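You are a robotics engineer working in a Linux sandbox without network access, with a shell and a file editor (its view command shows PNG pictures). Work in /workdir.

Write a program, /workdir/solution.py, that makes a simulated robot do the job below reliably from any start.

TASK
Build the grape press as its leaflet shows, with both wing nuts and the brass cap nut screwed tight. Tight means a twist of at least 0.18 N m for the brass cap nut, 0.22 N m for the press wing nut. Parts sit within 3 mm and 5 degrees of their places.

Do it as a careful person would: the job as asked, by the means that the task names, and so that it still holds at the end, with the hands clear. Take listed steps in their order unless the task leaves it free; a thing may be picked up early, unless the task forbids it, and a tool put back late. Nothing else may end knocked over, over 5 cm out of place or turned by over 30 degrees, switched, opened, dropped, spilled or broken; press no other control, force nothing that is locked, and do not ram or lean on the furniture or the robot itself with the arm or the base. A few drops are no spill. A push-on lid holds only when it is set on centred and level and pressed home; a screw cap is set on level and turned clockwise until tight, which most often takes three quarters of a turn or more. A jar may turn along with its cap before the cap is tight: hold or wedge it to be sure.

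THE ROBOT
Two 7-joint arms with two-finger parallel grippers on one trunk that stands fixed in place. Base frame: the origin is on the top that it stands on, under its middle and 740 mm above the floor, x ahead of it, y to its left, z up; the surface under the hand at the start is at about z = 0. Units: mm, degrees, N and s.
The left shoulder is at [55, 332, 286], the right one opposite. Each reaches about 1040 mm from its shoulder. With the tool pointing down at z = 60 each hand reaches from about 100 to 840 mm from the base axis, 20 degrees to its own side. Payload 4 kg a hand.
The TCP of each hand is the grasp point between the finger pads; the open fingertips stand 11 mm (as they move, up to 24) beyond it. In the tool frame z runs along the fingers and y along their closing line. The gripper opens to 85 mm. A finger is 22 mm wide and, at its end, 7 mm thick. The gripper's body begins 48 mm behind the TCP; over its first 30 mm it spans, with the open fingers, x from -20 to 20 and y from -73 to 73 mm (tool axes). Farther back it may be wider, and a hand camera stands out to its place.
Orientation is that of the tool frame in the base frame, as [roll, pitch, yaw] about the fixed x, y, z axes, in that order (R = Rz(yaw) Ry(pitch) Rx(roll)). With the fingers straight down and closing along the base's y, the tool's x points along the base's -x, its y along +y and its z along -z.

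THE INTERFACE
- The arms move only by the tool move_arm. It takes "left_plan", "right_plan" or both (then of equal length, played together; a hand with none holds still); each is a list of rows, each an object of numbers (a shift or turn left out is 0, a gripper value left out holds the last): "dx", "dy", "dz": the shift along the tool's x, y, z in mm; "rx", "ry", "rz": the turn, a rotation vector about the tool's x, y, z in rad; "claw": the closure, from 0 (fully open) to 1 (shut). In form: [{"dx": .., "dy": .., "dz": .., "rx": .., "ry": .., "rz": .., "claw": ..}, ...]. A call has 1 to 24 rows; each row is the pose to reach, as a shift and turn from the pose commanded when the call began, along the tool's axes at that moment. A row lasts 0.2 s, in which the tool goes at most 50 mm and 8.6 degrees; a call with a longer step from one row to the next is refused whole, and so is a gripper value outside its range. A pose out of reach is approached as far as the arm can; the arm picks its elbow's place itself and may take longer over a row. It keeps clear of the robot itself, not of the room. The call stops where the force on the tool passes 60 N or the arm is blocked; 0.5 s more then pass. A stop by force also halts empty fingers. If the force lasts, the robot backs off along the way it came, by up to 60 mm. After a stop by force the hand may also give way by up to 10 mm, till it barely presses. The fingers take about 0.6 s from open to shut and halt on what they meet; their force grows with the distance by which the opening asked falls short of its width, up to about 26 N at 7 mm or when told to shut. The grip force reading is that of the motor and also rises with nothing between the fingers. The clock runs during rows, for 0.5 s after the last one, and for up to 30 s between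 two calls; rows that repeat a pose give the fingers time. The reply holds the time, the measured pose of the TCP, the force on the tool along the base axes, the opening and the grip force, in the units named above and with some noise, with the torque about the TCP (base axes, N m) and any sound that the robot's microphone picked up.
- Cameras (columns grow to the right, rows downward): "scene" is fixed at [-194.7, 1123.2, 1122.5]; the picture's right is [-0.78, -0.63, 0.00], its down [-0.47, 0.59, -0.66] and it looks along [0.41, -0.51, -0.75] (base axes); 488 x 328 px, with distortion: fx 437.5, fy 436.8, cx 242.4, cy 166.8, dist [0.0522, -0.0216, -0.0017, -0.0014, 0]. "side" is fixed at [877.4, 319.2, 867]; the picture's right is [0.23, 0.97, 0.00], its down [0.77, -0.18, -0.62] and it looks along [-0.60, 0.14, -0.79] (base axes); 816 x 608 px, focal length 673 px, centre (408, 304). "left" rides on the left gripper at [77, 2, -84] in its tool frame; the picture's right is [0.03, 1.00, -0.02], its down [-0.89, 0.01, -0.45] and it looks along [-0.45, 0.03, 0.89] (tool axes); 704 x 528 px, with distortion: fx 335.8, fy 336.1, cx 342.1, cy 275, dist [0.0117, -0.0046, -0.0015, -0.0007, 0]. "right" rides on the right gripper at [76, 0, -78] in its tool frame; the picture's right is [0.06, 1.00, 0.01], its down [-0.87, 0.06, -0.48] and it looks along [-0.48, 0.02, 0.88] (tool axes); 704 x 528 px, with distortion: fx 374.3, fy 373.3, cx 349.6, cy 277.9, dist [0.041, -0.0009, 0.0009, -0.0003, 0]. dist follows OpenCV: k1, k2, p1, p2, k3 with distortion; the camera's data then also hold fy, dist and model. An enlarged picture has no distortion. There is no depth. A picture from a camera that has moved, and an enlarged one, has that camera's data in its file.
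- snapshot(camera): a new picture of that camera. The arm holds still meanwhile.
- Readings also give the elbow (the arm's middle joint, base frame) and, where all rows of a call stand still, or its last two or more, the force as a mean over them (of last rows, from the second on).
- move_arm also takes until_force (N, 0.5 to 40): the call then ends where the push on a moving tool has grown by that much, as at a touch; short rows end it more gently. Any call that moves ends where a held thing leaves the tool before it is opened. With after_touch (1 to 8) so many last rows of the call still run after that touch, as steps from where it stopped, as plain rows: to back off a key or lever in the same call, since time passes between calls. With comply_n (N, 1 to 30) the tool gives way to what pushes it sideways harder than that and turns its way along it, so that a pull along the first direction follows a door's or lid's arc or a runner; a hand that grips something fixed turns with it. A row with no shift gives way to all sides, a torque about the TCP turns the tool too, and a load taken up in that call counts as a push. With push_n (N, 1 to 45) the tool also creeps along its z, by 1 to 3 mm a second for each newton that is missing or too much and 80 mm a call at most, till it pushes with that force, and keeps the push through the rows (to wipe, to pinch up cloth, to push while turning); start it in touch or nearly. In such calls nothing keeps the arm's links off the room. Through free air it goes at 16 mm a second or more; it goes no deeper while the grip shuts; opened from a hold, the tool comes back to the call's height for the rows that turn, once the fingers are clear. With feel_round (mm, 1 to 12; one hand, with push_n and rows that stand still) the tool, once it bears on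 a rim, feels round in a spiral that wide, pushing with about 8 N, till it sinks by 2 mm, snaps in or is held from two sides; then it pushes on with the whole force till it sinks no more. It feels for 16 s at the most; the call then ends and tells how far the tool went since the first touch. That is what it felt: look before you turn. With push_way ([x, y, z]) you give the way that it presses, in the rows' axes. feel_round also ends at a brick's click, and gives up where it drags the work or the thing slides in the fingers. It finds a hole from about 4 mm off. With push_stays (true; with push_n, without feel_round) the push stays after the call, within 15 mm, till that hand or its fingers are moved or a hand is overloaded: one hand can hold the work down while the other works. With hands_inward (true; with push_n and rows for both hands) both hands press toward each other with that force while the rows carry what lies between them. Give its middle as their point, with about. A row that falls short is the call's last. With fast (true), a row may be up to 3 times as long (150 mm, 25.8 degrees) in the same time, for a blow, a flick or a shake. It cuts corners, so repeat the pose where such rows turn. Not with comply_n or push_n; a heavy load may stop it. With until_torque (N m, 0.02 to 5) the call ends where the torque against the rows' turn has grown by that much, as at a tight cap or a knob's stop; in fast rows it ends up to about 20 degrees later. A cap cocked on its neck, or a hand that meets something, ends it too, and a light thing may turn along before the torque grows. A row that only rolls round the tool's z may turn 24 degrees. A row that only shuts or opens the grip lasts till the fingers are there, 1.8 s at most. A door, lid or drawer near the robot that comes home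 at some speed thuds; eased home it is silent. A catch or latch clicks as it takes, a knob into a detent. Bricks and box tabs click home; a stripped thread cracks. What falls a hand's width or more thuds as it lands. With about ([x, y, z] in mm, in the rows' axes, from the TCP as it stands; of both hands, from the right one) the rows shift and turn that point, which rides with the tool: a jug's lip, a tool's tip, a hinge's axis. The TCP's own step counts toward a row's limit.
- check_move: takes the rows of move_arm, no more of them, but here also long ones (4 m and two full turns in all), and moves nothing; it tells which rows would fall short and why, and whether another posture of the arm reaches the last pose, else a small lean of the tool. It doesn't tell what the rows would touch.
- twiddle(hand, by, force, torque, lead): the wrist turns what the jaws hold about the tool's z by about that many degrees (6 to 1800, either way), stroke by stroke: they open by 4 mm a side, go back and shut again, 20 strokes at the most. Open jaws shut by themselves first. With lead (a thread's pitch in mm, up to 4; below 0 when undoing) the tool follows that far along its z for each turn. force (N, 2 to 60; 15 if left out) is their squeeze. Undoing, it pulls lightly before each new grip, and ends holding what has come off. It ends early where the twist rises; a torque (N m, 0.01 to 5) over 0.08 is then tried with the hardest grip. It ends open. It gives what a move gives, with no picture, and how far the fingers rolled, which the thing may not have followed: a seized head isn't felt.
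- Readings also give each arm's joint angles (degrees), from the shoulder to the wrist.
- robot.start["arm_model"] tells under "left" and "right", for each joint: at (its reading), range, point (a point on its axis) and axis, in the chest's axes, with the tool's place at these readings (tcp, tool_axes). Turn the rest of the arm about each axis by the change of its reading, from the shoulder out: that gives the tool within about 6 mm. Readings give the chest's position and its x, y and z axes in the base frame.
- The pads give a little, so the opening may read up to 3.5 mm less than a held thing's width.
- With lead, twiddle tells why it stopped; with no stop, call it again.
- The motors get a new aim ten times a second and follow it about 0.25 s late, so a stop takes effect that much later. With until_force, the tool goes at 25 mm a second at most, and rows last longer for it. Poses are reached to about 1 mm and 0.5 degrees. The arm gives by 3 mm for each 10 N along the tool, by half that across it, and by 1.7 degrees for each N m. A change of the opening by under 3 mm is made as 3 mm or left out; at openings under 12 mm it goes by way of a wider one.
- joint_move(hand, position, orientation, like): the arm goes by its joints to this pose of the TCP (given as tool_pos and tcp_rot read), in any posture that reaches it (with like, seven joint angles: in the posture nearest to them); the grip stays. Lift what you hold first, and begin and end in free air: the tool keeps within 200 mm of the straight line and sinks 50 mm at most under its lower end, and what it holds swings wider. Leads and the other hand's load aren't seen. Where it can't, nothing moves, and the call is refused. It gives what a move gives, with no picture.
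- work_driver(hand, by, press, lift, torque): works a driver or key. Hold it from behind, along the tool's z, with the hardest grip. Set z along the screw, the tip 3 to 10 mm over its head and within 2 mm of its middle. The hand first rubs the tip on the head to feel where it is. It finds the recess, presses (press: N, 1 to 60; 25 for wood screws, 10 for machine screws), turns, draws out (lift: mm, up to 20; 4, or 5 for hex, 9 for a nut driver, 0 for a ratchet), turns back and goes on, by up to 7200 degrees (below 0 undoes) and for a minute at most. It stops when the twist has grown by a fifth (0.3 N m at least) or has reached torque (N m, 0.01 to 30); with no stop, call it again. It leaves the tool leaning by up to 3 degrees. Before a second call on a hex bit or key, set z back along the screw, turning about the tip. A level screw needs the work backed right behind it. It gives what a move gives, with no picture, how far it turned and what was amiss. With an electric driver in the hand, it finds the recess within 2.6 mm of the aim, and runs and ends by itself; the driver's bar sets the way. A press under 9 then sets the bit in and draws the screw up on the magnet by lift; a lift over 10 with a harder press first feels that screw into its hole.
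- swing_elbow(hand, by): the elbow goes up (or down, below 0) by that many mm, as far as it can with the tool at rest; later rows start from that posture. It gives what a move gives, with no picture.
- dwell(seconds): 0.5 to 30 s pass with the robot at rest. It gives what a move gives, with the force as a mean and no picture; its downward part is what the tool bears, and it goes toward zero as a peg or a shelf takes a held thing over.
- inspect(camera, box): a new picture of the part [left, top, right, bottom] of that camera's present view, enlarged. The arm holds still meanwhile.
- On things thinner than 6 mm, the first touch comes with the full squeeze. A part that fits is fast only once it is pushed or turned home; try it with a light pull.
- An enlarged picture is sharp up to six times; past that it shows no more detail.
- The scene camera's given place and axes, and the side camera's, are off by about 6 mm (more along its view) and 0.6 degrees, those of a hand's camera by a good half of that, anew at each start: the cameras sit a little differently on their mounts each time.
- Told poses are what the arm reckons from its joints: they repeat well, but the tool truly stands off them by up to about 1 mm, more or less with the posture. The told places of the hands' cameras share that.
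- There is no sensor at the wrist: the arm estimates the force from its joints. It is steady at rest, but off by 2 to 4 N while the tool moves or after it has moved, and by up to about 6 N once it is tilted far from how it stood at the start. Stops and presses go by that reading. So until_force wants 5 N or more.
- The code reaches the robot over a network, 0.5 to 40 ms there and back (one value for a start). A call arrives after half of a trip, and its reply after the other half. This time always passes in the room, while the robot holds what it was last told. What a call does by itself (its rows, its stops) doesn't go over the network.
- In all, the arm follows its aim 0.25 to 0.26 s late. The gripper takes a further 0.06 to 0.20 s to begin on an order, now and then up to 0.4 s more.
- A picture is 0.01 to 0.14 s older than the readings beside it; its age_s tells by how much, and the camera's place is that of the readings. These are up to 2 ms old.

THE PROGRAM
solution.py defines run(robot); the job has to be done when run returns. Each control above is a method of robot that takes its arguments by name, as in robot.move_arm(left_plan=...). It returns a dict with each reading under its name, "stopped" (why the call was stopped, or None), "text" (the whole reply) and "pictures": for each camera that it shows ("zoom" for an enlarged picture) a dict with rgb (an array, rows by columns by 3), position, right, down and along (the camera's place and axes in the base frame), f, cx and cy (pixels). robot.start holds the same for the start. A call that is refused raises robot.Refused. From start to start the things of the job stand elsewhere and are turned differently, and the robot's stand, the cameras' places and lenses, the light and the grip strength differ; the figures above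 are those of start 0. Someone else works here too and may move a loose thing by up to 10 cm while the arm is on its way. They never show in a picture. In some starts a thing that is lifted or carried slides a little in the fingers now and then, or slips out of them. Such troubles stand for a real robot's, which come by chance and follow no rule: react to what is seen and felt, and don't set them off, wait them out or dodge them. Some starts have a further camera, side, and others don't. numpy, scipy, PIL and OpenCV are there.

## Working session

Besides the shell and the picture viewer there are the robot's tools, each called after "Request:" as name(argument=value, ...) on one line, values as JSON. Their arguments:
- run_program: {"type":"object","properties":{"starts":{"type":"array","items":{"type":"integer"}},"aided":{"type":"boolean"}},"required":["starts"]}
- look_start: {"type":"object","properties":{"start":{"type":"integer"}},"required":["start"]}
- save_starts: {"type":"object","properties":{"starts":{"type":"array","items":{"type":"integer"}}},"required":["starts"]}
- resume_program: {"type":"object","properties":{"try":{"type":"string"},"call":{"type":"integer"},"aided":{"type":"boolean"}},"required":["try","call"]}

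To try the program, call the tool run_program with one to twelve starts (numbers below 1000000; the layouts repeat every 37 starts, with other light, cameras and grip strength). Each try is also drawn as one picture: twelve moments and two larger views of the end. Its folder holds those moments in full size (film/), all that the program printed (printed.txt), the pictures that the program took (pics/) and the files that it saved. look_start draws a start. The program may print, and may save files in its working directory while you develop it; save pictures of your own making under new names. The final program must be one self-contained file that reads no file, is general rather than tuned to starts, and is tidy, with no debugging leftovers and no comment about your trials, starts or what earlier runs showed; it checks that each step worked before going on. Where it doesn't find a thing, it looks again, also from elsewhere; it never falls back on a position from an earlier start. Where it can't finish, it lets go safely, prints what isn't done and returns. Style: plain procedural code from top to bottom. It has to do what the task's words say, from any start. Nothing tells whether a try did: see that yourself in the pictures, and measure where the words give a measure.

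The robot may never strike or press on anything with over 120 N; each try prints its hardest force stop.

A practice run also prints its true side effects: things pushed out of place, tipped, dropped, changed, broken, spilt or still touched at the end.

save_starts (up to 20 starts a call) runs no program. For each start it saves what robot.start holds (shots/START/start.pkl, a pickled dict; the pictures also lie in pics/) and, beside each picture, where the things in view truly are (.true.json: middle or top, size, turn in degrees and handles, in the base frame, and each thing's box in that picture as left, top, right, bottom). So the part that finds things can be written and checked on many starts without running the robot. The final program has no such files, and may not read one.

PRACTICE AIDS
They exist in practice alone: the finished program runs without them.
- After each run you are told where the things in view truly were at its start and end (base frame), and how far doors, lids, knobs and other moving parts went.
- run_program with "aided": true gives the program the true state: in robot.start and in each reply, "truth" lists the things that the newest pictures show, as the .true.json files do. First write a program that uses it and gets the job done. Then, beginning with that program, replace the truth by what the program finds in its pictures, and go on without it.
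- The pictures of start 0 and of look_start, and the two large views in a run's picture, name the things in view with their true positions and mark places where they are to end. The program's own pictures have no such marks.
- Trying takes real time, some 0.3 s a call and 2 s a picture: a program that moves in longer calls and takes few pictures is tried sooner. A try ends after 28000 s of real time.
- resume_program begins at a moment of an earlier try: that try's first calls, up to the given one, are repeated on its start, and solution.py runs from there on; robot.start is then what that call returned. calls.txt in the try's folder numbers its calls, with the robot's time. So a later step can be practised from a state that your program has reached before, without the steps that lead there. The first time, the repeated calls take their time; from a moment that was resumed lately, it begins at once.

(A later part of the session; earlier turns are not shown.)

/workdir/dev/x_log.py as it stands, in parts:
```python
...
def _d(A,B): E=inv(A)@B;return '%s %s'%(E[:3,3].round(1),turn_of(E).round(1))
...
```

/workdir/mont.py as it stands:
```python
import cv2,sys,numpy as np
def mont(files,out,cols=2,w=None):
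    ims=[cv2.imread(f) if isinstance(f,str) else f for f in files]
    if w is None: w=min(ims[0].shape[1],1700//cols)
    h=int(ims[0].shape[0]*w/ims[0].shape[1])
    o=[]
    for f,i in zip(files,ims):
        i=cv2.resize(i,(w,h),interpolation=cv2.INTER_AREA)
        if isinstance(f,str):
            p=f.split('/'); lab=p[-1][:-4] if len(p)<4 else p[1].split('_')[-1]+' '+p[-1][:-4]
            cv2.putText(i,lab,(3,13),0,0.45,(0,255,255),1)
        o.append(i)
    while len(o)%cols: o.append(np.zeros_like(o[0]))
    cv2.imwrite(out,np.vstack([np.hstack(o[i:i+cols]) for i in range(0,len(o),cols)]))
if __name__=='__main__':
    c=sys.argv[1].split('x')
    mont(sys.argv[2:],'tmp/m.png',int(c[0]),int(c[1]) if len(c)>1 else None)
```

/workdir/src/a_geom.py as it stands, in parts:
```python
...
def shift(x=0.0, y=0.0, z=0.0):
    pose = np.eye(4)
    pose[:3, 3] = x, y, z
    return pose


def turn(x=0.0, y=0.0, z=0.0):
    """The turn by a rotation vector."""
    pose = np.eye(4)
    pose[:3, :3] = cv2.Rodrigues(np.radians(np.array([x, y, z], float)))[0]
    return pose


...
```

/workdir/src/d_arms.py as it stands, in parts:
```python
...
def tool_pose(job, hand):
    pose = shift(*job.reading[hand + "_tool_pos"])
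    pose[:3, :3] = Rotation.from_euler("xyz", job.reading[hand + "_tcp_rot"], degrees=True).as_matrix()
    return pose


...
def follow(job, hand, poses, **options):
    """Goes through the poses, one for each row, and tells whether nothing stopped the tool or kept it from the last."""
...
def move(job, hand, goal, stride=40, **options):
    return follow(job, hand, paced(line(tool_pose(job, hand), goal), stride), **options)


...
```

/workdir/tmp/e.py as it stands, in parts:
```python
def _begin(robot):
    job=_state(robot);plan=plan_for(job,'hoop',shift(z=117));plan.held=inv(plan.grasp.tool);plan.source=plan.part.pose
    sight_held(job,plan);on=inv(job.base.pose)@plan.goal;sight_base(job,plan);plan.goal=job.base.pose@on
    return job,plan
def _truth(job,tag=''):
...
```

```bash
cd /workdir && cat tmp/e.py && cat dev/mkres.py && cat dev/x_log.py && cat dev/x_hoop.py && cat dev/lib.py dev/ed.py
```

```text
def _begin(robot):
    job=_state(robot);plan=plan_for(job,'hoop',shift(z=117));plan.held=inv(plan.grasp.tool);plan.source=plan.part.pose
    sight_held(job,plan);on=inv(job.base.pose)@plan.goal;sight_base(job,plan);plan.goal=job.base.pose@on
    return job,plan
def _truth(job,tag=''):
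    T=job.robot.snapshot(camera='scene')['truth'];o=[]
    T=T if isinstance(T,list) else T.get('things',T)
    for t in T:
        p=apply(inv(job.base.pose),t['centre'])
        if 'stave' in t['name']:
            a=np.degrees(np.arctan2(p[1],p[0]));o.append((round(a/36)%10,'%+.0f%+.0f%+.0f/%s'%(norm(p[:2])-58.1*job.size,wrap(a,36),p[2]-80*job.size,'%.0f'%t.get('tilt',0))))
        if 'hoop' in t['name']: h=(p-(0,0,133.2*job.size)).round(1),t.get('tilt',0)
    print('   T',tag,*h,*[s for _,s in sorted(o)])
def _hp(job,plan,tag):
    g=tool_pose(job,plan.hand)@plan.held if opening(job,plan.hand)<8 else plan.goal
    p=close_look(job,plan.hand,'hoop',g);b=fit_round(job,p,'hoop',g,(2,2,2,2,2,3))
    print('   HOOP',tag,'p%d %.2f'%(p.n,b.score),_d(plan.goal,b.pose),'byTool',_d(plan.goal,tool_pose(job,plan.hand)@plan.held),(np.array(job.reading[plan.hand+'_force'])@plan.goal[:3,:3]).round(1),np.array(job.reading[plan.hand+'_torque'])@plan.goal[:3,:3])
    return b.pose
def run(robot):
    job,plan=_begin(robot);h=plan.hand
    move(job,h,shift(z=15)@plan.goal@inv(plan.held),15)
    move(job,h,shift(z=5)@plan.goal@inv(plan.held),1);_hp(job,plan,'held')
    set_opening(job,h,20);_hp(job,plan,'open')
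    top=plan.goal@plan.grasp.tool@shift(z=-HOVER)
    move(job,h,top);set_opening(job,h,0)
    for i in range(5):
        H=_hp(job,plan,'look');_truth(job)
        spots=[apply(turn(z=a),(60,0,32.4 if a%180==90 else 15)) for a in range(0,360,45)]
        spot=max(spots,key=lambda s:apply(H,s)[2]-s[2]);P=apply(sized(job,H),spot)
        T=top.copy();T[:3,3]=P+(0,0,fingertip(0))
        move(job,h,shift(z=30)@T);move(job,h,shift(z=4)@T,12)
        r=move(job,h,shift(z=-16)@T,1.5,until_force=12);here=tool_pose(job,h)
        print('press',spot.round(),r,(here-T)[:3,3],job.reading[h+'_force'])
        move(job,h,shift(z=30)@T,6);move(job,h,top)
    H=_hp(job,plan,'look');_truth(job)
"""python3 dev/mkres.py RUN STEP|end script.py : builds solution.py that resumes with the job state of that run"""
import sys,base64,subprocess,zlib
exec(open('/workdir/dev/lib.py').read())
L=pickle.load(open(glob.glob(f'/workdir/runs/{sys.argv[1]}')[0]+'/log.pkl','rb'))
if sys.argv[2]=='end': J=pickle.dumps(L['job']);print('calls',L.get('calls'))
else:
    c,J=L['snaps'][int(sys.argv[2])];print('resume at call',c)
open('/workdir/tmp/x_res.py','w').write(f'''
import base64 as _b,zlib as _z,pickle as _pk
_STEP={sys.argv[2]!r}
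def _state(robot):
    job=Record(**_pk.loads(_z.decompress(_b.b64decode({base64.b64encode(zlib.compress(J))!r}))))
    job.robot=robot;job.reading=robot.start
    if 'left_tool_pos' not in job.reading: job.reading=robot.dwell(seconds=0.5)
    _L.job=job
    return job
'''+open(sys.argv[3]).read())
subprocess.run(['/workdir/mk.sh','tmp/x_res.py','dev/x_log.py'])

# ======== dev logging
import time as _t, pickle as _pk
np.set_printoptions(suppress=True,linewidth=200,precision=2)
_L=Record(n=0,pics=[],fits=[],t0=_t.time(),job=None,depth=0,calls=0)
def _ps(T): return '(%.1f %.1f %.1f y%.1f l%.1f)'%(*T[:3,3],yaw_of(T),lean_of(T) if T[2,2]>-.3 else 180-lean_of(T))
def _wrap(name,after=None,before=None):
    if name not in globals(): return
    f=globals()[name]
    def g(*a,**k):
        if before: before(*a,**k)
        r=f(*a,**k)
        if after: after(r,*a,**k)
        return r
    globals()[name]=g
def _pic(p,job,hand,frame):
    p.n=_L.n;_L.n+=1;_L.pics.append(dict(hand=hand,tool=p.tool,pose=p.pose,w=opening(job,hand),size=job.size,things=[(t.name,t.pose.copy()) for t in job.things]))
_wrap('take_picture',_pic)
_wrap('fit',lambda r,job,p,name,guess,spread,*a,**k:_L.fits.append((p.n,name,guess,r.pose,r.score,r.share,job.size,spread)))
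def _send(r,job,hand,rows,**k):
    if not r or 'out of reach' in job.reading['text']: print('   !send c%d t%.1f'%(_L.calls,job.reading['time_s']),hand,len(rows),*k,(job.reading['stopped'] or '').split(';')[0][11:90].replace(' (%s hand)'%hand,'').replace('the force on the tool changed by as much as was asked','touch').replace('the torque grew by the amount asked','torque'),*[l.split('can:')[1] for l in job.reading['text'].split('\n') if 'out of reach' in l],_ps(tool_pose(job,hand)),np.round(job.reading[hand+'_joint angles']).astype(int) if 'out of reach' in job.reading['text'] else '')
_wrap('send',_send)
def _st(job): return '[t%.0f w%.0f p%d]'%(job.reading['time_s'],_t.time()-_L.t0,_L.n)
_wrap('new_job',lambda r,*a:setattr(_L,'job',r))
_wrap('find_base',lambda r,job:print(_st(job),'base',_ps(job.base.pose),job.size))
_wrap('least_squares',lambda r,*a,**k:print('  calib n',len(r.fun)//6-2,'rms',np.sqrt((r.fun[:-12].reshape(-1,6)**2).mean(0)),r.x))
_wrap('calibrate',lambda r,job:print(_st(job),'calibrated',r,_ps(job.base.pose),'%.4f'%job.size))
_wrap('survey',lambda r,job:print(_st(job),'survey','leaflet',_ps(job.leaflet),*[t.name+_ps(t.pose) for t in job.things]))
_wrap('find_staves',lambda r,job:print(_st(job),'staves',*[_ps(t.pose) for t in job.things if t.name=='stave']))
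def _tk(job,plan): print(_st(job),'TAKE',plan.part.name,_ps(plan.part.pose),plan.hand,'cost %.1f w %.0f'%(plan.cost,plan.grasp.width),'tool',_ps(plan.part.pose@plan.grasp.tool),'->',_ps(plan.goal@plan.grasp.tool))
_wrap('take',lambda r,job,plan:print('   took t%.1f'%job.reading['time_s'],r,'w %.1f'%(opening(job,plan.hand)-plan.grasp.width),job.reading[plan.hand+'_gripper_force'],job.reading[plan.hand+'_force']),_tk)
def _best(name): return max([f for f in _L.fits if f[0]==_L.n-1 and f[1]==name],key=lambda f:f[4])
def _d(A,B): E=inv(A)@B;return '%s %s'%(E[:3,3].round(1),turn_of(E).round(1))
_wrap('sight',lambda r,job,hand,part,*a:print('   sight p%d'%(_L.n-1),r,'%.2f sh %.2f'%_best(part.name)[4:6],_d(_L.was,_best(part.name)[3])),lambda job,hand,part,*a:setattr(_L,'was',part.pose))
_wrap('sight_held',lambda r,job,plan:print('   held p%d %.2f sh %.2f'%(_L.n-1,*_best(plan.part.name)[4:6]),_d(_L.was,plan.held),'w %.1f'%(opening(job,plan.hand)-plan.grasp.width)),lambda job,plan:setattr(_L,'was',plan.held))
_wrap('sight_base',lambda r,job,plan:print('   base p%d %.2f sh %.2f'%(_L.n-1,*_best('base')[4:6]),_d(_L.was,job.base.pose)),lambda job,plan:setattr(_L,'was',job.base.pose))
_wrap('find_again',lambda r,job,part:print(_st(job),'  found again',part.name,_ps(part.pose)))
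_L.snaps=[];_L.moves=[];_L.sounds=[]
def _dump(j): return {k:v for k,v in vars(j).items() if k not in('robot','reading')}
def _snap(job,name,*a): print('#%d call %d %s'%(len(_L.snaps),_L.calls,name));_L.snaps.append((_L.calls,_pk.dumps(_dump(job))))
_wrap('mount',None,_snap)
_wrap('screw_cap_nut',lambda r,job,plan:print('   tight',r,job.reading['stopped']))
def _sw(r,job,plan):
    o=[]
    for n in range(_L.n0,_L.n):
        F=[f for f in _L.fits if f[0]==n];b=max(F,key=lambda f:f[4]);o.append('%.1f/%d/%d'%((b[3][2,3]-job.base.pose[2,3])/job.size-184,yaw_of(inv(F[3][2])@b[3]),b[4]*100))
    print('   tight',r,*o)
_wrap('screw_wing_nut',_sw,lambda job,plan:setattr(_L,'n0',_L.n))
_wrap('lower',lambda r,job,plan,goal,lead:print('   short %.1f'%r,(tool_pose(job,plan.hand)-goal@inv(plan.held))[:2,3].round(1)))
def _sr(r,job,hand):
    if abs(_L.q[2])>=65: print('   straighten',hand,_ps(tool_pose(job,hand)),np.round(_L.q).astype(int),np.round(job.reading[hand+'_joint angles']).astype(int),job.reading['stopped'],'%.1fs'%(job.reading['time_s']-_L.tq))
_wrap('straighten',_sr,lambda job,hand:(setattr(_L,'q',job.reading[hand+'_joint angles']),setattr(_L,'tq',job.reading['time_s'])))
_wrap('follow',lambda r,job,hand,poses,**k:_L.moves.append((hand,len(poses),k,r,_L.from_,poses[-1],tool_pose(job,hand),job.reading[hand+'_force'],_L.n)),lambda job,hand,poses,**k:setattr(_L,'from_',tool_pose(job,hand)))
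class _R:
    def __init__(s,r): s.r=r;s.start=r.start;s.Refused=r.Refused
    def __getattr__(s,n):
        f=getattr(s.r,n)
        def g(**k):
            _L.calls+=1
            try: o=f(**k)
            except s.Refused as e: print('   refused',n,e);raise
            for l in o['text'].split('\n'):
                if 'sound' in l or 'thud' in l or 'crack' in l or 'microph' in l: print('   ~call',_L.calls,l)
            return o
        return g
_run=run
def run(robot):
    try: _run(_R(robot))
    except Exception:
        import traceback;print('CRASH',traceback.format_exc()[-900:])
    finally:
        j=_L.job
        _pk.dump(dict(pics=_L.pics,fits=_L.fits,job=_dump(j),snaps=_L.snaps,moves=_L.moves,calls=_L.calls),open('log.pkl','wb'))
        print(_st(j),'END');print(' '*3000)

_lg=let_go;_so=set_opening;_steps=steps
def _hp(job,plan,tag):
    p=close_look(job,plan.hand,'hoop',plan.goal);b=fit_round(job,p,'hoop',plan.goal,(2,2,1,1.5,1.5,3))
    print('   HOOP',tag,'p%d %.2f'%(p.n,b.score),_d(plan.goal,b.pose),'tool',_d(plan.goal@plan.grasp.tool,tool_pose(job,plan.hand)),'side %d'%plan.grasp.tool[1,3],np.array(job.reading[plan.hand+'_force'])@plan.goal[:3,:3],np.array(job.reading[plan.hand+'_torque'])@plan.goal[:3,:3])
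def let_go(job,plan):
    global set_opening
    if plan.part.name=='hoop' and plan.seat is not None:
        _hp(job,plan,'held')
        def set_opening(job,hand,w): _so(job,hand,w);_hp(job,plan,'open')
    _lg(job,plan);set_opening=_so
def steps(job): return _steps(job)[:15]
import sys,glob,json,pickle,time;sys.path.insert(0,"/workdir")
for f_ in sorted(glob.glob('/workdir/src/*.py')): exec(compile(open(f_).read(),f_,'exec'))
from mont import mont
np.set_printoptions(suppress=True,linewidth=200,precision=2)
def load(f):
    p=json.load(open(f[:-4]+'.json'));p['rgb']=cv2.imread(f)[...,::-1].copy()
    image=cv2.GaussianBlur(np.log(np.float32(p['rgb'])+20),(0,0),0.8);F=edge_field(image)
    return Record(pose=camera_pose(p),focal=p['f'],centre=np.array([p['cx'],p['cy']]),rgb=p['rgb'],image=image,edges=np.dstack([F.real,F.imag,abs(F)]),grain=4*np.median(abs(F))+2e-5,file=f)
def truth(S):
    pts={}
    for f in glob.glob(f'/workdir/shots/{S%37}/pics/*.true.json'):
        t=json.load(open(f));t=t if isinstance(t,list) else t.get('things',t)
        for o in t: pts[(o['name'],tuple(o['centre']))]=o
    return list(pts.values())
def draw(job,pic,name,pose,im=None,col=(0,255,0),k=1,screens=()):
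    if im is None: im=cv2.resize(pic.rgb[...,::-1].copy(),None,fx=k,fy=k)
    T=sized(job,pose);eye=pic.pose[:3,3];P=apply(T,outline(SHAPES[name],apply(inv(T),eye))[0]);P=P[~hidden_by([(SHAPES[name],T),*screens],P,eye)]
    for u in project(pic,P): cv2.circle(im,tuple(np.round(((u+.5)*k-.5)*16).astype(int)),12,col,-1,cv2.LINE_AA,4)
    return im
def crop(pic,P,rad,size=120,im=None):
    u=project(pic,P);r=rad*pic.focal/norm(P-pic.pose[:3,3]);k=size/2/r
    return cv2.warpAffine(pic.rgb[...,::-1].copy() if im is None else im,np.array([[k,0,size/2-k*u[0]],[0,k,size/2-k*u[1]]]),(size,size))
def opened(run):
    run=glob.glob(f'/workdir/runs/{run}')[0];L=pickle.load(open(run+'/log.pkl','rb'));job=Record(**L['job']);F=sorted(glob.glob(run+'/pics/*zoom.png'),key=lambda f:int(f.split('/')[-1].split('_')[0]))
    F=F[len(F)-len(L['pics']):]
    def pic(n):
        p=load(F[n]);d=L['pics'][n];p.tool=d['tool'];p.hand=d['hand'];p.pose=d['tool']@job.cameras[p.hand].mount;p.pose0=d['pose'];p.fingers=(fingers(round(d['w'])),p.tool);p.n=n;p.things=d['things'];return p
    return job,L,pic
def ps(T): return '(%.1f %.1f %.1f y%.1f l%.1f)'%(*T[:3,3],yaw_of(T),lean_of(T) if T[2,2]>-.3 else 180-lean_of(T))
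def sub(f,a,b,n=1):
    f='/workdir/'+f;s=open(f).read();assert s.count(a)>=1,('missing',a);assert n==0 or s.count(a)==n,('count',s.count(a),a);open(f,'w').write(s.replace(a,b))
def fn(f,name,new):
    """replace top-level function"""
    import re
    f='/workdir/'+f;s=open(f).read();a=s.index('\ndef '+name+'(')+1;m=re.search(r'\n\n\n(?=\S)',s[a:]);b=a+m.start() if m else len(s.rstrip('\n'))
    s=s[:a]+new.strip('\n')+s[b:] if new.strip() else s[:a].rstrip('\n')+s[b:]
    open(f,'w').write(s)
```

```bash
cd /workdir && cat dev/odd.py dev/v.py dev/ov.py dev/cr.py dev/p.sh dev/smoke.sh dev/smoke.py; ls runs | tail -30; df -h . | tail -1
```

```text
"""python3 dev/odd.py RUNPREFIX : only the odd events of each try"""
import sys,glob,re
for d in sorted(glob.glob(f'/workdir/runs/{sys.argv[1]}'+('' if '_' in sys.argv[1] else '_*')),key=lambda d:int(re.search(r'start(\d+)',d)[1])):
    L=[l.rstrip() for l in open(d+'/printed.txt') if l.strip()]
    print('==',d.split('/')[-1],L[-1][:40]);step='';take=''
    for l in L:
        odd=False
        if l.startswith('#'): step=l;continue
        if 'TAKE' in l: take=l;continue
        if re.search(r'False|!send|~call|found again|Not done|CRASH|refused|Error|File "|NOTE',l) and not('nut' in step and re.search('touch|: torque',l)): odd=True
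        m=re.match(r'   (held|base|sight) p.*?\[(.*?)\] \[(.*?)\]',l)
        if m:
            a,b=[max(abs(float(x)) for x in g.split()) for g in (m[2],m[3])]
            odd|=a>{'held':3.5,'base':1.8,'sight':4.5}[m[1]] or b>4
            odd|=m[1]=='base' and float(l.split()[2])<.28
        if odd: print(step.replace('call ','c'),'|',re.sub(' +',' ',l)[:170])
import sys
exec(open('/workdir/dev/lib.py').read())
run=glob.glob(f'/workdir/runs/{sys.argv[1]}')[0]
F=sorted(glob.glob(run+'/pics/*zoom.png'),key=lambda f:int(f.split('/')[-1].split('_')[0]))
try:
    L=pickle.load(open(run+'/log.pkl','rb'));F=F[len(F)-len(L['pics']):]
except Exception as e: print(e)
import subprocess
subprocess.run(['python3','/workdir/mont.py',sys.argv[2]]+[F[int(i)] for i in sys.argv[3:]])
"""python3 dev/ov.py W RUN:pic:name[:radius] ... -> tmp/m.png overlay of best logged fit"""
exec(open('/workdir/dev/lib.py').read())
W=int(sys.argv[1]);ims=[]
for a in sys.argv[2:]:
    run,n,name,*r=a.split(':');n=int(n);name=name.replace('_',' ')
    job,L,pic=opened(run);p=pic(n)
    f=max([f for f in L['fits'] if f[0]==n and f[1]==name],key=lambda f:f[4]);T=f[3]
    p.rgb=np.uint8(np.clip((p.rgb/255)**.7*270,0,255))
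    im=crop(p,apply(sized(job,T),SHAPES[name].points.mean(0)),float(r[0]) if r else max(PARTS[name].radius*1.2,60*(name=='stave')),W,draw(job,p,name,T))
    cv2.putText(im,'%s %d %.2f'%(run[-7:],n,f[4]),(3,14),0,.5,(0,255,255),1);ims.append(im)
c=max(1,1300//W);c=min(c,len(ims));ims+=[ims[0]*0]*(-len(ims)%c)
cv2.imwrite('/workdir/tmp/m.png',np.vstack([np.hstack(ims[i:i+c]) for i in range(0,len(ims),c)]))
"""python3 dev/cr.py RUN W x,y,z(base frame) radius picnos"""
exec(open('/workdir/dev/lib.py').read())
job,L,pic=opened(sys.argv[1]);W=int(sys.argv[2]);P=apply(sized(job,job.base.pose),eval(sys.argv[3]));ims=[]
for n in sys.argv[5:]:
    p=pic(int(n));p.rgb=np.uint8(np.clip((p.rgb/255)**.6*280,0,255));im=crop(p,P,float(sys.argv[4]),W);cv2.putText(im,n,(3,14),0,.5,(0,255,255),1);ims.append(im)
c=min(max(1,1330//W),len(ims));ims+=[ims[0]*0]*(-len(ims)%c)
cv2.imwrite('/workdir/tmp/m.png',np.vstack([np.hstack(ims[i:i+c]) for i in range(0,len(ims),c)]))
#!/bin/sh
# dev/p.sh RUN [pattern]
grep -v '^ *$' /workdir/runs/$1/printed.txt | cut -c1-${W:-170}
#!/bin/sh
cd /workdir; python3 dev/smoke.py "$@" 2>&1 | grep -v -e '^   sight' -e '^   held' -e '^   base' -e '^   took.*True' -e '^   short' -e '^#' -e 'cost [0-4]\.' -e torque -e 'tight True' | cut -c1-200
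"""python3 dev/smoke.py RUN [first step]: plays the steps on a kinematic mock (vision echoes its guess)"""
import sys,pickle,glob,os
src=open('/workdir/solution.py').read();a=src.index('# ======== dev logging')
exec(compile(src[:a],'solution.py','exec'))
def fit(job,picture,name,guess,spread,*a,**k):
    s=.6
    if name=='wing nut' and tuple(spread[:5])==(2,2,2,1,1): s+=.1*(abs(wrap(yaw_of(inv(picture.tool@DOWN)@guess)-32,180))<3)
    return Record(pose=guess,score=s,share=1.)
def scan(*a): return []
def take_picture(job,hand,frame):
    T=tool_pose(job,hand);return Record(tool=T,pose=T@job.cameras[hand].mount,focal=900,centre=np.array([350,260]),image=np.zeros((528,704,3)),fingers=(fingers(85),T))
exec(compile('\n'*src[:a].count('\n')+src[a:],'solution.py','exec'))
class Mock:
    class Refused(Exception): pass
    def __init__(s):
        s.T={h:from_polar(h,(72*SIDE[h],350,400,0,0,0)) for h in SIDE};s.w={h:85. for h in SIDE};s.t=0;s.width=0;s.start=s.read()
    def read(s,stopped=None,text=''):
        r=dict(stopped=stopped,text=text,time_s=s.t)
        for h in SIDE: r|={h+'_tool_pos':s.T[h][:3,3].tolist(),h+'_tcp_rot':Rotation.from_matrix(s.T[h][:3,:3]).as_euler('xyz',degrees=True).tolist(),h+'_grip_width':s.w[h],h+'_force':[0,0,0],h+'_torque':[0,0,0],h+'_gripper_force':0,h+'_joint angles':[0,0,0,0,0,0,posture(h,s.T[h])[3]*SIDE[h]]}
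        return r
    def move_arm(s,**k):
        h='left' if 'left_plan' in k else 'right';T=s.T[h];A=shift(*k.get('about',(0,0,0)));assert 0<len(k[h+'_plan'])<25
        for r in k[h+'_plan']:
            N=nudged(T@A,[r.get(c,0)*(1 if c[0]=='d' else 57.2958) for c in('dx','dy','dz','rx','ry','rz')])@inv(A)
            assert is_near(s.T[h],N,*((150,25.8) if k.get('fast') else (50,8.6))),'long row'
            e,f,w,ro=posture(h,N)
            if e>146 or e<2 or w>118 or clearance(N,round(s.w[h]),COLUMNS.points)<-3: s.bad=(h,np.round([e,f,w,ro]),_ps(N))
            s.T[h]=N;s.t+=.2
            if 'claw' in r: s.w[h]=max(85*(1-r['claw']),s.width)
        if getattr(s,'bad',0): print('   LIMIT',*s.bad);s.bad=0
        return s.read('stopped in row 3: the torque' if 'until_torque' in k else None)
    def twiddle(s,**k): return s.read('rose to the torque asked for')
    def dwell(s,**k): return s.read()
for run_ in sys.argv[1].split(','):
    L=pickle.load(open(glob.glob('/workdir/runs/'+run_)[0]+'/log.pkl','rb'));k=int(sys.argv[2]) if len(sys.argv)>2 else 0
    job=Record(**pickle.loads(L['snaps'][k][1]));job.robot=M=Mock();job.reading=M.start;_L.job=job;job.failed=[];print('==',run_)
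    if '_take' not in globals():
        _take=take
        def take(job,plan): M.width=plan.grasp.width;return _take(job,plan)
    try:
        for name,seat in steps(job)[k:]: mount(job,name,seat)
    except Stuck as e: print('STUCK',e)
018_start5
019_start5
020_start5
021_start5
022_start1
023_start5
024_start0
024_start18
024_start3
024_start9
025_start1
025_start18
025_start3
025_start9
026_start0
026_start10
026_start11
026_start12
026_start13
026_start14
026_start2
026_start4
026_start5
026_start6
026_start7
026_start8
027_start2
028_start12
029_start12
030_start12
/dev/vda        252G  4.0G   78G   5% /
```

```bash
cd /workdir && sed -i "s/if opening(job,plan.hand)<8 else plan.goal/if tag=='held' else plan.goal/" tmp/e.py dev/e6head.py && python3 dev/mkres.py 026_start12 11 tmp/e.py
```

```text
1423 solution.py
resume at call 341
```

Request:
resume_program(try="026_start12", call=358, aided=true)

```text
start 12: the program ran to its end; ended at 649 s after 46 calls; force stops 0; side effects: none; picture: runs/031_start12/film.png
truly, at the start (base frame, mm): grape press base middle [403.0, 314.0, 85.0], turned -117.0 degrees; strainer disc middle [287.0, 71.0, 6.0], turned -108.0 degrees; oak stave middle [701.0, 600.0, 51.0], turned -26.0 degrees; oak stave middle [686.0, 564.0, 51.0], turned -23.0 degrees; oak stave middle [670.0, 528.0, 51.0], turned -23.0 degrees; oak stave middle [655.0, 492.0, 51.0], turned -23.0 degrees; oak stave middle [640.0, 457.0, 51.0], turned -23.0 degrees; oak stave middle [645.0, 624.0, 51.0], turned -23.0 degrees; oak stave middle [630.0, 588.0, 51.0], turned 156.0 degrees; oak stave middle [614.0, 552.0, 51.0], turned -23.0 degrees; oak stave middle [599.0, 517.0, 51.0], turned -23.0 degrees; oak stave middle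 [567.0, 470.0, 51.0], turned -23.0 degrees; basket hoop middle [459.0, 109.0, 10.0], turned -91.0 degrees; press crossbar middle [406.0, 551.0, 42.0], turned -161.0 degrees; spindle handle middle [560.0, 273.0, 2.0], turned 95.0 degrees; thick washer middle [118.0, 149.0, -1.0], turned -176.0 degrees
truly, at the end (base frame, mm): grape press base middle [403.0, 314.0, 85.0], turned -117.0 degrees; strainer disc middle [412.0, 310.0, 34.0], turned 172.0 degrees; oak stave middle [459.0, 334.0, 69.0], turned 118.0 degrees; oak stave middle [436.0, 358.0, 69.0], turned 153.0 degrees; oak stave middle [403.0, 360.0, 69.0], turned 9.0 degrees; oak stave middle [450.0, 272.0, 69.0], turned -135.0 degrees; oak stave middle [375.0, 346.0, 69.0], turned -134.0 degrees; oak stave middle [420.0, 256.0, 69.0], turned 9.0 degrees; oak stave middle [364.0, 285.0, 69.0], turned 117.0 degrees; oak stave middle [359.0, 317.0, 69.0], turned -99.0 degrees; oak stave middle [465.0, 301.0, 69.0], turned 81.0 degrees; oak stave middle [387.0, 261.0, 69.0], turned -28.0 degrees; basket hoop middle [414.0, 308.0, 119.0], turned 64.0 degrees; press crossbar middle [406.0, 551.0, 42.0], turned -161.0 degrees; spindle handle middle [560.0, 273.0, 2.0], turned 95.0 degrees; thick washer middle [118.0, 149.0, -1.0], turned -176.0 degrees
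```

```bash
cd /workdir && W=220 dev/p.sh 031_start12
```

```text
   held p0 0.58 sh 0.68 [ 0.7 -0.4 -0.6] [-0.6 -0.5 -0.1] w -0.2
   base p1 0.51 sh 0.46 [-0.1 -0.  -0.1] [0. 0. 0.]
   HOOP held p2 0.67 [ 0.1 -1.3  8.4] [ 0.8 -0.   0.1] byTool [-0.1 -1.5  7.1] [ 0.1 -0.1  0.2] [ 0.2 -5.7  5.2] [ 0.48 -0.25 -0.15]
   HOOP open p3 0.66 [ 1.7 -4.9  5.6] [3.4 1.2 0.3] byTool [-0.2 -1.1  7.5] [ 0.2 -0.   0.2] [-0.7 -3.4  2.2] [ 0.45 -0.09 -0.22]
   HOOP look p4 0.70 [ 1.7 -4.7  5.6] [3.4 1.1 0.2] byTool [ 0.7  1.2 82.3] [-0.5 -0.2 -0.1] [ 0.5 -0.9  1.6] [ 0.21  0.07 -0.32]
   T  [ 2.  -5.5  6.2] 4 -0-1+0/0 +0+1+0/0 -1-0+0/1 -2+1+0/4 -2-0+0/3 -0-0+0/0 +1+0+0/0 +0+1+0/0 +1-0+0/0 -0-0+0/0
   !send c14 t614.6 left 13 until_force row 12: touch (368.4 333.4 158.0 y63.2 l0.2) 
press [ 0. 60. 32.] False [-0.25 -0.24 -7.33] [0.8, 0.5, 3.3]
   HOOP look p5 0.71 [-0.7 -3.6 -0. ] [0.  0.1 0.1] byTool [ 0.1 -0.1 84.4] [-0.4 -0.3 -0.2] [-1.9 -0.1  1. ] [ 0.21 -0.23 -0.32]
   T  [-0.3 -3.2  1.2] 0 +0+1+0/0 -3+0+0/3 -2+1+0/3 -1+1+0/2 -0+0+0/1 -0-0+0/1 +1+0+0/0 +0+1+0/0 +1-0+0/0 -0-0+0/0
   !send c21 t623.7 left 13 until_force row 7: touch (390.1 257.8 141.1 y63.2 l0.2) 
press [-60.   0.  15.] False [ 0.88 -0.26  0.71] [0.6, -2.2, 2.6]
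   HOOP look p6 0.69 [-0.4 -3.9 -0.5] [0.  0.  0.3] byTool [ 0.1  0.4 84.2] [-0.4 -0.7 -0.1] [-1.3 -2.7  2.6] [ 0.42 -0.32 -0.14]
   T  [-0.3 -3.2  1.2] 0 +0+1+0/0 -3+0+0/3 -2+1+0/3 -1+1+0/2 -0+0+0/1 -0-0+0/1 +1+0+0/0 +0+1+0/0 +1-0+0/0 -0-0+0/0
   !send c28 t630.9 left 13 until_force row 7: touch (397.9 360.1 141.2 y63.1 l0.3) 
press [42. 42. 15.] False [ 0.9  -0.02  1.31] [0.3, -1.9, 4.8]
   HOOP look p7 0.71 [-0.4 -3.6 -0. ] [-0.   0.1  0.2] byTool [ 1.1 -0.6 83.3] [-0.5 -0.3 -0.2] [ 0.7 -2.2  1.3] [ 0.38  0.1  -0.25]
   T  [-0.3 -3.2  1.2] 0 +1-0+0/0 -3+0+0/3 -2+1+0/3 -1+1+0/2 -0+0+0/1 +1+0+0/0 +1+0+0/0 +0+1+0/0 +1-0+0/0 -0-0+0/0
   !send c35 t638.5 left 14 until_force row 8: touch (390.2 257.6 141.3 y63.2 l0.1) 
press [-60.   0.  15.] False [ 0.77 -0.63  0.9 ] [2.0, -1.9, 3.4]
   HOOP look p8 0.70 [-0.2 -4.  -0.1] [-0.1 -0.   0.3] byTool [ 0.5 -0.6 83.7] [-0.4 -0.5 -0.2] [-0.2 -2.5  0.8] [ 0.35 -0.05 -0.36]
   T  [-0.3 -3.2  1.2] 0 +1-0+0/0 -3+0+0/3 -2+1+0/3 -1+1+0/2 -0+0+0/1 +1+0+0/0 +1+0+0/0 +0+1+0/0 +1-0+0/0 -0-0+0/0
   !send c42 t645.9 left 14 until_force row 9: touch (468.4 325.2 141.1 y63.1 l0.2) 
press [ 42. -42.  15.] False [ 1.11 -0.1   0.77] [2.0, -1.1, 1.4]
   HOOP look p9 0.69 [-1.  -3.4  0.4] [-0.   0.1  0.3] byTool [ 0.4  0.3 84.9] [-0.7 -0.6 -0.1] [ 0.7 -1.1  1.7] [ 0.07 -0.07 -0.42]
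   T  [-0.3 -3.2  1.2] 0 +1-0+0/0 -3+0+0/3 -2-0+0/3 -1+1+0/2 -0+0+0/1 +1+0+0/0 +1+0+0/0 +0+1+0/0 +1-0+0/0 -0-0+0/0
[t648 w70 p10] END
```

```bash
cd /workdir && ls runs/027_start2 runs/028_start12/pics runs/029_start12/pics | tail -70 | tr '\n' ' '; for r in 027_start2 028_start12 029_start12; do echo == $r; W=200 dev/p.sh $r | grep -v '^   T' | head -40; done
```

```text
432_zoom.json 432_zoom.png 433_zoom.json 433_zoom.png 434_scene.json 434_scene.png 436_zoom.json 436_zoom.png 437_zoom.json 437_zoom.png 439_zoom.json 439_zoom.png 440_zoom.json 440_zoom.png 442_zoom.json 442_zoom.png 443_zoom.json 443_zoom.png 445_zoom.json 445_zoom.png 446_zoom.json 446_zoom.png 447_scene.json 447_scene.png 449_zoom.json 449_zoom.png 450_zoom.json 450_zoom.png 453_zoom.json 453_zoom.png 454_scene.json 454_scene.png 455_zoom.json 455_zoom.png  runs/029_start12/pics: 403_zoom.json 403_zoom.png 404_zoom.json 404_zoom.png 405_zoom.json 405_zoom.png 408_zoom.json 408_zoom.png 410_zoom.json 410_zoom.png 412_zoom.json 412_zoom.png 414_zoom.json 414_zoom.png 416_zoom.json 416_zoom.png 418_zoom.json 418_zoom.png 420_zoom.json 420_zoom.png 421_scene.json 421_scene.png 423_zoom.json 423_zoom.png 425_zoom.json 425_zoom.png 427_zoom.json 427_zoom.png 429_zoom.json 429_zoom.png 431_zoom.json 431_zoom.png 432_scene.json 432_scene.png == 027_start2
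[[-9.04825674e-01 -7.54910265e-02 -4.19036519e-01  5.13564054e+02]
 [ 4.25778643e-01 -1.56389734e-01 -8.91209739e-01 -3.17682505e+01]
 [ 1.74532837e-03 -9.84806253e-01  1.73647913e-01  3.57074561e+02]
 [ 0.00000000e+00  0.00000000e+00  0.00000000e+00  1.00000000e+00]]
it found no way there; nothing moved
it found no way there; nothing moved
it found no way there; nothing moved
it found no way there; nothing moved
it found no way there; nothing moved
it found no way there; nothing moved
it found no way there; nothing moved
it found no way there; nothing moved
it found no way there; nothing moved
== 028_start12
   held p0 0.58 sh 0.69 [ 0.7 -0.4 -0.5] [-0.7 -0.4 -0.1] w -0.2
   base p1 0.53 sh 0.46 [ 0. -0. -0.] [0.  0.  0.1]
(0.0 0.0 108.0 y0.0 l0.0)
[{'name': 'grape press base', 'centre': [403.0, 314.0, 85.0], 'size': [213.0, 180.0, 180.0], 'yaw': -117.0, 'tilt': 0, 'foot_top_z': [-5.0, 176.0]}, {'name': 'strainer disc', 'centre': [412.0, 310.0, 
   HOOP 15 p2 0.65 [-0.5  0.3 14.6] [ 0.  -0.   0.1] byTool [-0.6  0.1 14.7] [-0.  -0.   0.2] [-0.9 -0.6  0.8] [-0.08 -0.21 -0.19]
   HOOP 12 p4 0.64 [-0.   0.1 11.7] [-0.1 -0.1  0.2] byTool [-0.6 -0.1 11.7] [-0.  -0.   0.3] [-1.9 -0.7  0.2] [ 0.01 -0.39 -0.11]
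   HOOP 10 p6 0.66 [-0.4  0.1  9.1] [-0.  -0.   0.2] byTool [-0.8 -0.2  9.4] [-0.  -0.   0.3] [-1.7 -0.1  0.5] [-0.23 -0.3  -0.27]
   HOOP 8 p8 0.68 [-0.2 -0.5  8.7] [ 0.2 -0.   0.1] byTool [-0.6 -0.8  8.6] [-0.   0.1  0.3] [-1.  -1.4  3.3] [-0.1  -0.21 -0.2 ]
   HOOP 7 p10 0.66 [-0.5 -0.5  8.3] [ 0.5 -0.2  0. ] byTool [-0.9 -0.7  7.8] [ 0.1 -0.1  0.2] [-2.6 -2.   4.3] [ 0.08 -0.33 -0.32]
   HOOP 6 p12 0.67 [-0.8 -0.7  8.1] [ 0.6 -0.3  0.2] byTool [-0.9 -1.   7.5] [-0.  -0.2  0.3] [-3.2 -3.1  6. ] [ 0.1  -0.37 -0.29]
   HOOP 5 p14 0.67 [-0.9 -0.8  7.9] [ 0.6 -0.2  0.3] byTool [-1.  -1.1  7.2] [-0.  -0.2  0.3] [-3.2 -3.1  6.2] [ 0.12 -0.38 -0.28]
   HOOP 4 p16 0.66 [-0.1 -0.1  6.7] [1.  0.4 0.4] byTool [-0.2 -0.6  5.9] [0.1 0.3 0.4] [-0.9 -2.2  6.1] [ 0.22 -0.16 -0.24]
   HOOP 3 p18 0.66 [ 0.3 -0.1  6.4] [1.  0.7 0.4] byTool [ 0.4 -0.6  5.4] [-0.   0.3  0.4] [-0.4 -3.1  7.9] [ 0.23 -0.12 -0.23]
   HOOP 2 p20 0.65 [ 0.3 -0.1  6.4] [0.9 0.7 0.3] byTool [ 0.4 -0.6  5.4] [-0.   0.3  0.4] [-0.5 -3.   7.8] [ 0.22 -0.15 -0.23]
   HOOP 1 p22 0.66 [-0.  -0.4  4.9] [1.5 0.7 0.2] byTool [-0.2 -1.1  3.4] [ 0.1 -0.1  0.2] [-2.5 -5.1  6. ] [ 0.39 -0.3  -0.26]
   HOOP 0 p24 0.66 [-0.6 -0.3  4.3] [1.7 0.4 0.1] byTool [-0.6 -1.1  2.9] [ 0.3 -0.1  0.2] [-2.4 -3.   8. ] [ 0.35 -0.36 -0.17]
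   HOOP -1 p26 0.65 [-0.8 -0.1  4.1] [1.7 0.2 0.2] byTool [-0.7 -0.8  2.6] [ 0.3 -0.1  0.2] [-2.7 -3.4  8.1] [ 0.35 -0.35 -0.16]
   HOOP open p28 0.65 [-4.2  0.2  2.1] [ 0.7 -2.4  0.7] byTool [-1.1 -0.8  2.1] [ 0.3 -0.1  0.3] [ 0.  -0.9  2.1] [ 0.2  -0.04 -0.14]
[t632 w486 p30] END
== 029_start12
   held p0 0.58 sh 0.68 [ 0.7 -0.4 -0.6] [-0.6 -0.5 -0.1] w -0.2
   base p1 0.51 sh 0.46 [-0.1 -0.  -0.1] [0. 0. 0.]
   HOOP 6 p2 0.67 [-1.  -1.   8.5] [ 0.8 -0.1  0.2] byTool [-1.1 -1.4  7.4] [ 0.2 -0.1  0.2] [-2.3 -3.3  4.2] [ 0.19 -0.24 -0.23]
   HOOP 0 p3 0.64 [-0.7 -0.5  5.8] [ 1.7 -0.1  0.3] byTool [-0.8 -1.1  4. ] [ 0.3 -0.   0.3] [-2.8 -3.1  6.6] [ 0.48 -0.28 -0.17]
   HOOP -2 p4 0.65 [-1.6 -0.9  4.9] [ 2.1 -0.8  0.6] byTool [-2.  -1.7  2.6] [0.2 0.1 0.4] [-4.1 -3.5  8.4] [ 0.58 -0.26 -0.06]
   HOOP -4 p5 0.66 [ 0.9 -0.8  2.5] [2.  0.4 0.1] byTool [ 0.7 -1.8  0.1] [0.2 0.5 0.3] [ 1.7 -1.8  7.9] [ 0.25  0.15 -0.24]
   HOOP -6 p6 0.66 [ 1.3 -0.9  2.1] [2.2 0.8 0.1] byTool [ 1.2 -1.9 -0.3] [0.2 0.4 0.3] [ 1.4 -1.8 10.4] [ 0.1   0.13 -0.24]
   HOOP -8 p7 0.65 [ 1.6 -1.1  2.3] [2.4 0.7 0.1] byTool [ 1.3 -2.  -0.7] [0.2 0.3 0.2] [ 1.7 -1.3 14.5] [ 0.23  0.22 -0.14]
   HOOP -10 p8 0.64 [ 1.5 -1.3  2.2] [2.6 0.7 0.1] byTool [ 1.3 -2.4 -0.9] [0.1 0.2 0.2] [ 1.1 -0.4 18.6] [ 0.25  0.21 -0.14]
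   HOOP -6 p9 0.65 [ 1.6 -0.9  2.2] [2.2 0.8 0.1] byTool [ 1.3 -1.8 -0.7] [0.2 0.3 0.2] [ 2.  -1.3 10.8] [ 0.18  0.18 -0.16]
   HOOP -3 p10 0.67 [ 1.6 -0.6  2.2] [2.  0.8 0.1] byTool [ 1.3 -1.4 -0.4] [0.3 0.3 0.3] [ 2.4 -2.1  4.8] [ 0.08  0.08 -0.17]
   HOOP -1 p11 0.66 [ 1.4 -0.1  2.2] [1.6 0.7 0.1] byTool [ 1.2 -0.8  0.3] [0.2 0.2 0.2] [ 2.4 -2.3  3.3] [ 0.12 -0.02 -0.2 ]
   HOOP open p12 0.66 [2.6 0.5 1.5] [ 0.7  1.7 -0.1] byTool [ 1.4 -1.   0.8] [0.3 0.3 0.2] [-0.2 -1.3  1.5] [ 0.27 -0.16 -0.16]
   HOOP open p13 0.65 [2.6 0.5 1.5] [ 0.7  1.7 -0.1] byTool [ 1.4 -1.   0.8] [0.3 0.3 0.2] [-0.2 -1.3  1.5] [ 0.27 -0.16 -0.16]
[t622 w58 p14] END
```

```bash
cd /workdir && python3 dev/v.py 028_start12 2x660 3 15 25 29
```

```text
(no output)
```

View /workdir/tmp/m.png

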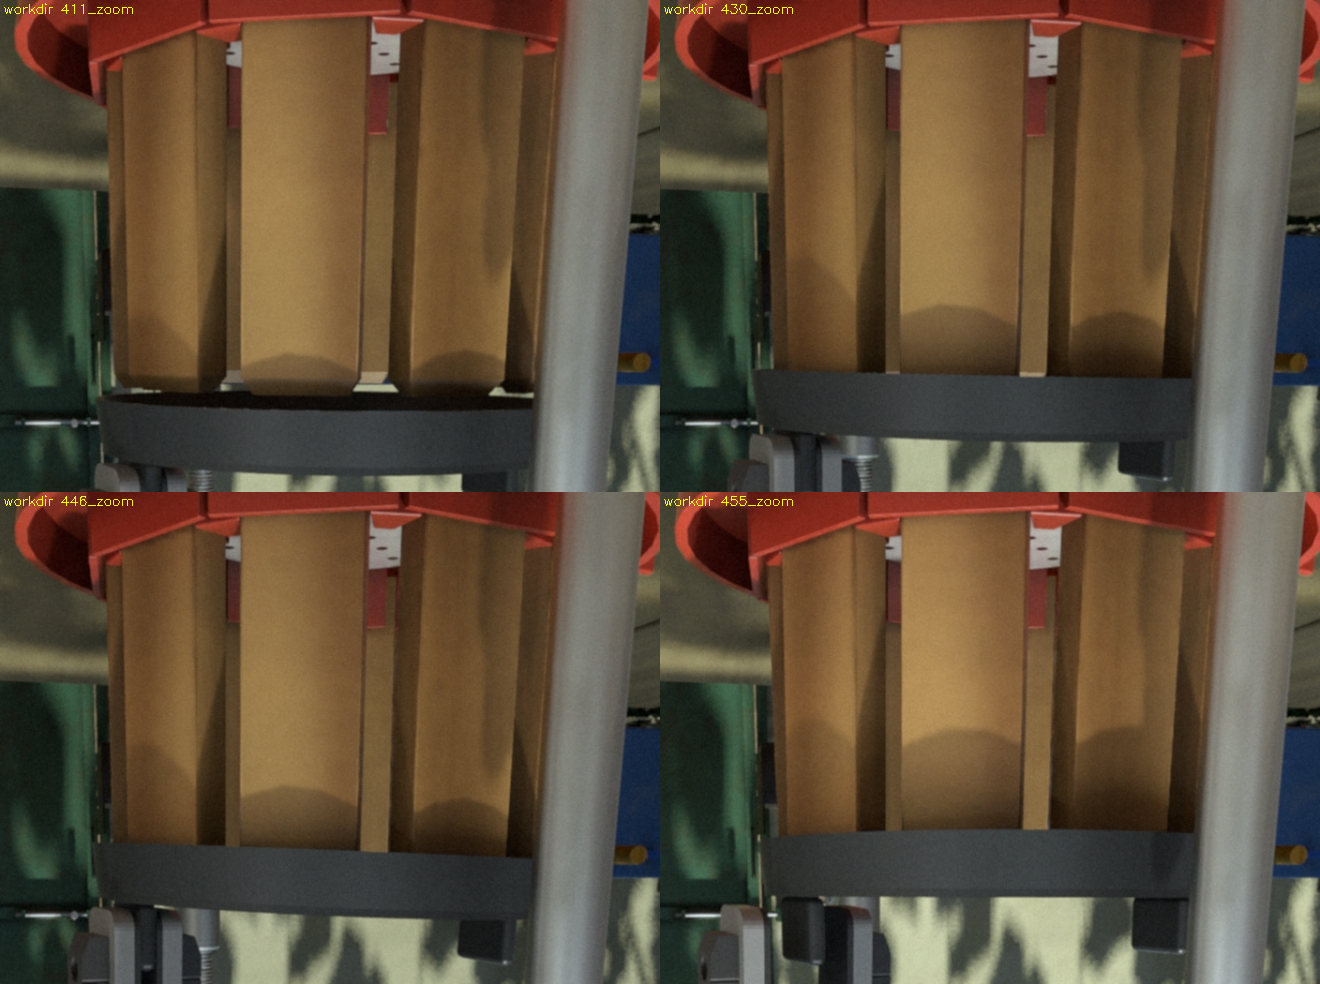

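```bash
cd /workdir && python3 dev/cr.py 031_start12 660 0,0,125 75 4 5
```

```text
(no output)
```

View /workdir/tmp/m.png

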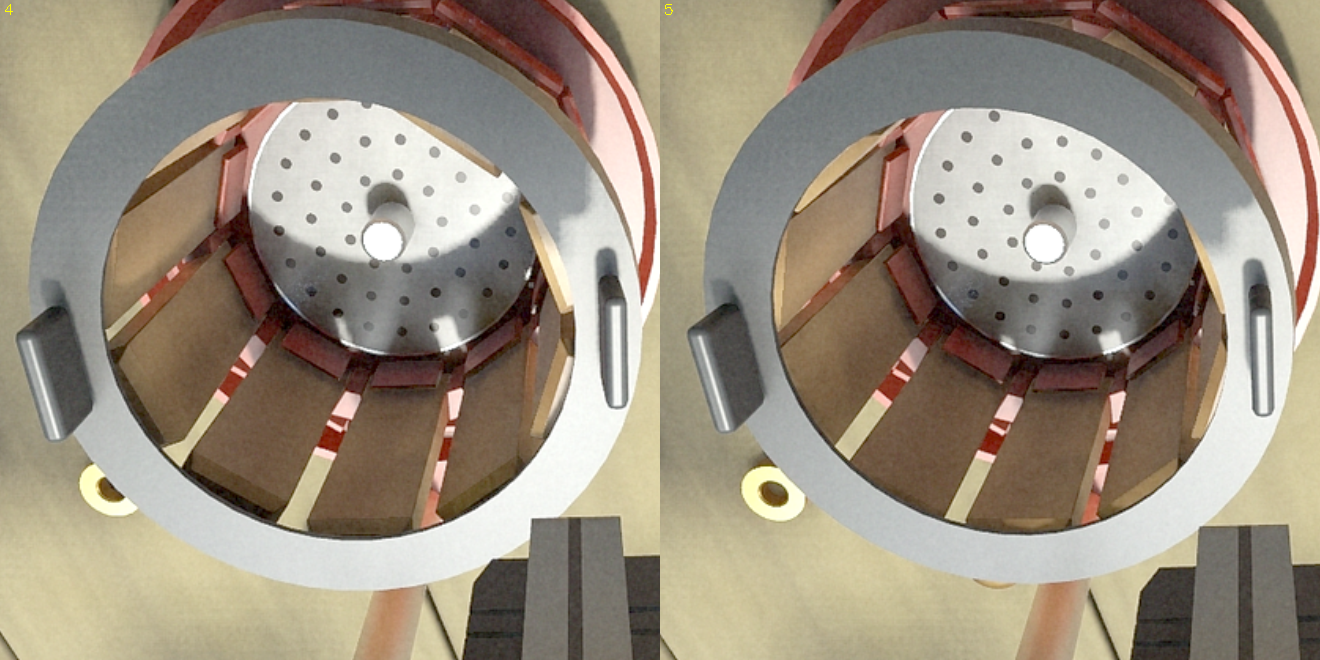

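```bash
cd /workdir && cat dev/e6head.py > tmp/e.py && cat >> tmp/e.py <<'E'
def run(robot):
    job,plan=_begin(robot);h=plan.hand
    print('side',plan.grasp.tool[:3,3],job.size)
    move(job,h,shift(z=15)@plan.goal@inv(plan.held),15)
    def F(): return np.array(job.reading[h+'_force'])@plan.goal[:3,:3],np.array(job.reading[h+'_torque'])@plan.goal[:3,:3]
    for x,y,yaw in [(0,0,a) for a in (0,2,4,6,8,10,12,15,18,-2,-4,-6)]+[(1.5,0,0),(-1.5,0,0),(0,1.5,0),(0,-1.5,0)]:
        T=plan.goal@shift(x,y)@turn(z=yaw)@inv(plan.held)
        move(job,h,shift(z=14)@T,3)
        follow(job,h,[shift(z=z)@T for z in (12,10,10,10)]);f0,t0=F()
        follow(job,h,[shift(z=z)@T for z in (9,8,7,6.5,6.5,6.5)]);f,t=F()
        print(x,y,yaw,_d(plan.goal,tool_pose(job,h)@plan.held),f-f0,t-t0)
        follow(job,h,[shift(z=z)@T for z in (9,12,14)])
        _truth(job)
E
python3 dev/mkres.py 026_start12 11 tmp/e.py
```

```text
1419 solution.py
resume at call 341
```

Request:
resume_program(try="026_start12", call=358, aided=true)

```text
start 12: the program ran to its end; ended at 685 s after 83 calls; force stops 0; side effects: gp hoop is still touched; picture: runs/032_start12/film.png
truly, at the start (base frame, mm): grape press base middle [403.0, 314.0, 85.0], turned -117.0 degrees; strainer disc middle [287.0, 71.0, 6.0], turned -108.0 degrees; oak stave middle [701.0, 600.0, 51.0], turned -26.0 degrees; oak stave middle [686.0, 564.0, 51.0], turned -23.0 degrees; oak stave middle [670.0, 528.0, 51.0], turned -23.0 degrees; oak stave middle [655.0, 492.0, 51.0], turned -23.0 degrees; oak stave middle [640.0, 457.0, 51.0], turned -23.0 degrees; oak stave middle [645.0, 624.0, 51.0], turned -23.0 degrees; oak stave middle [630.0, 588.0, 51.0], turned 156.0 degrees; oak stave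 middle [614.0, 552.0, 51.0], turned -23.0 degrees; oak stave middle [599.0, 517.0, 51.0], turned -23.0 degrees; oak stave middle [567.0, 470.0, 51.0], turned -23.0 degrees; basket hoop middle [459.0, 109.0, 10.0], turned -91.0 degrees; press crossbar middle [406.0, 551.0, 42.0], turned -161.0 degrees; spindle handle middle [560.0, 273.0, 2.0], turned 95.0 degrees; thick washer middle [118.0, 149.0, -1.0], turned -176.0 degrees
truly, at the end (base frame, mm): grape press base middle [403.0, 314.0, 85.0], turned -117.0 degrees; strainer disc middle [411.0, 310.0, 34.0], turned 172.0 degrees; oak stave middle [459.0, 334.0, 69.0], turned 117.0 degrees; oak stave middle [435.0, 358.0, 69.0], turned 155.0 degrees; oak stave middle [402.0, 363.0, 69.0], turned 9.0 degrees; oak stave middle [450.0, 272.0, 69.0], turned -135.0 degrees; oak stave middle [373.0, 347.0, 69.0], turned -135.0 degrees; oak stave middle [420.0, 256.0, 69.0], turned 9.0 degrees; oak stave middle [363.0, 285.0, 69.0], turned 118.0 degrees; oak stave middle [358.0, 318.0, 69.0], turned -99.0 degrees; oak stave middle [465.0, 301.0, 69.0], turned 81.0 degrees; oak stave middle [387.0, 261.0, 73.0], turned -26.0 degrees; basket hoop middle [412.0, 309.0, 130.0], turned 63.0 degrees; press crossbar middle [406.0, 551.0, 42.0], turned -161.0 degrees; spindle handle middle [560.0, 273.0, 2.0], turned 95.0 degrees; thick washer middle [118.0, 149.0, -1.0], turned -176.0 degrees
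```

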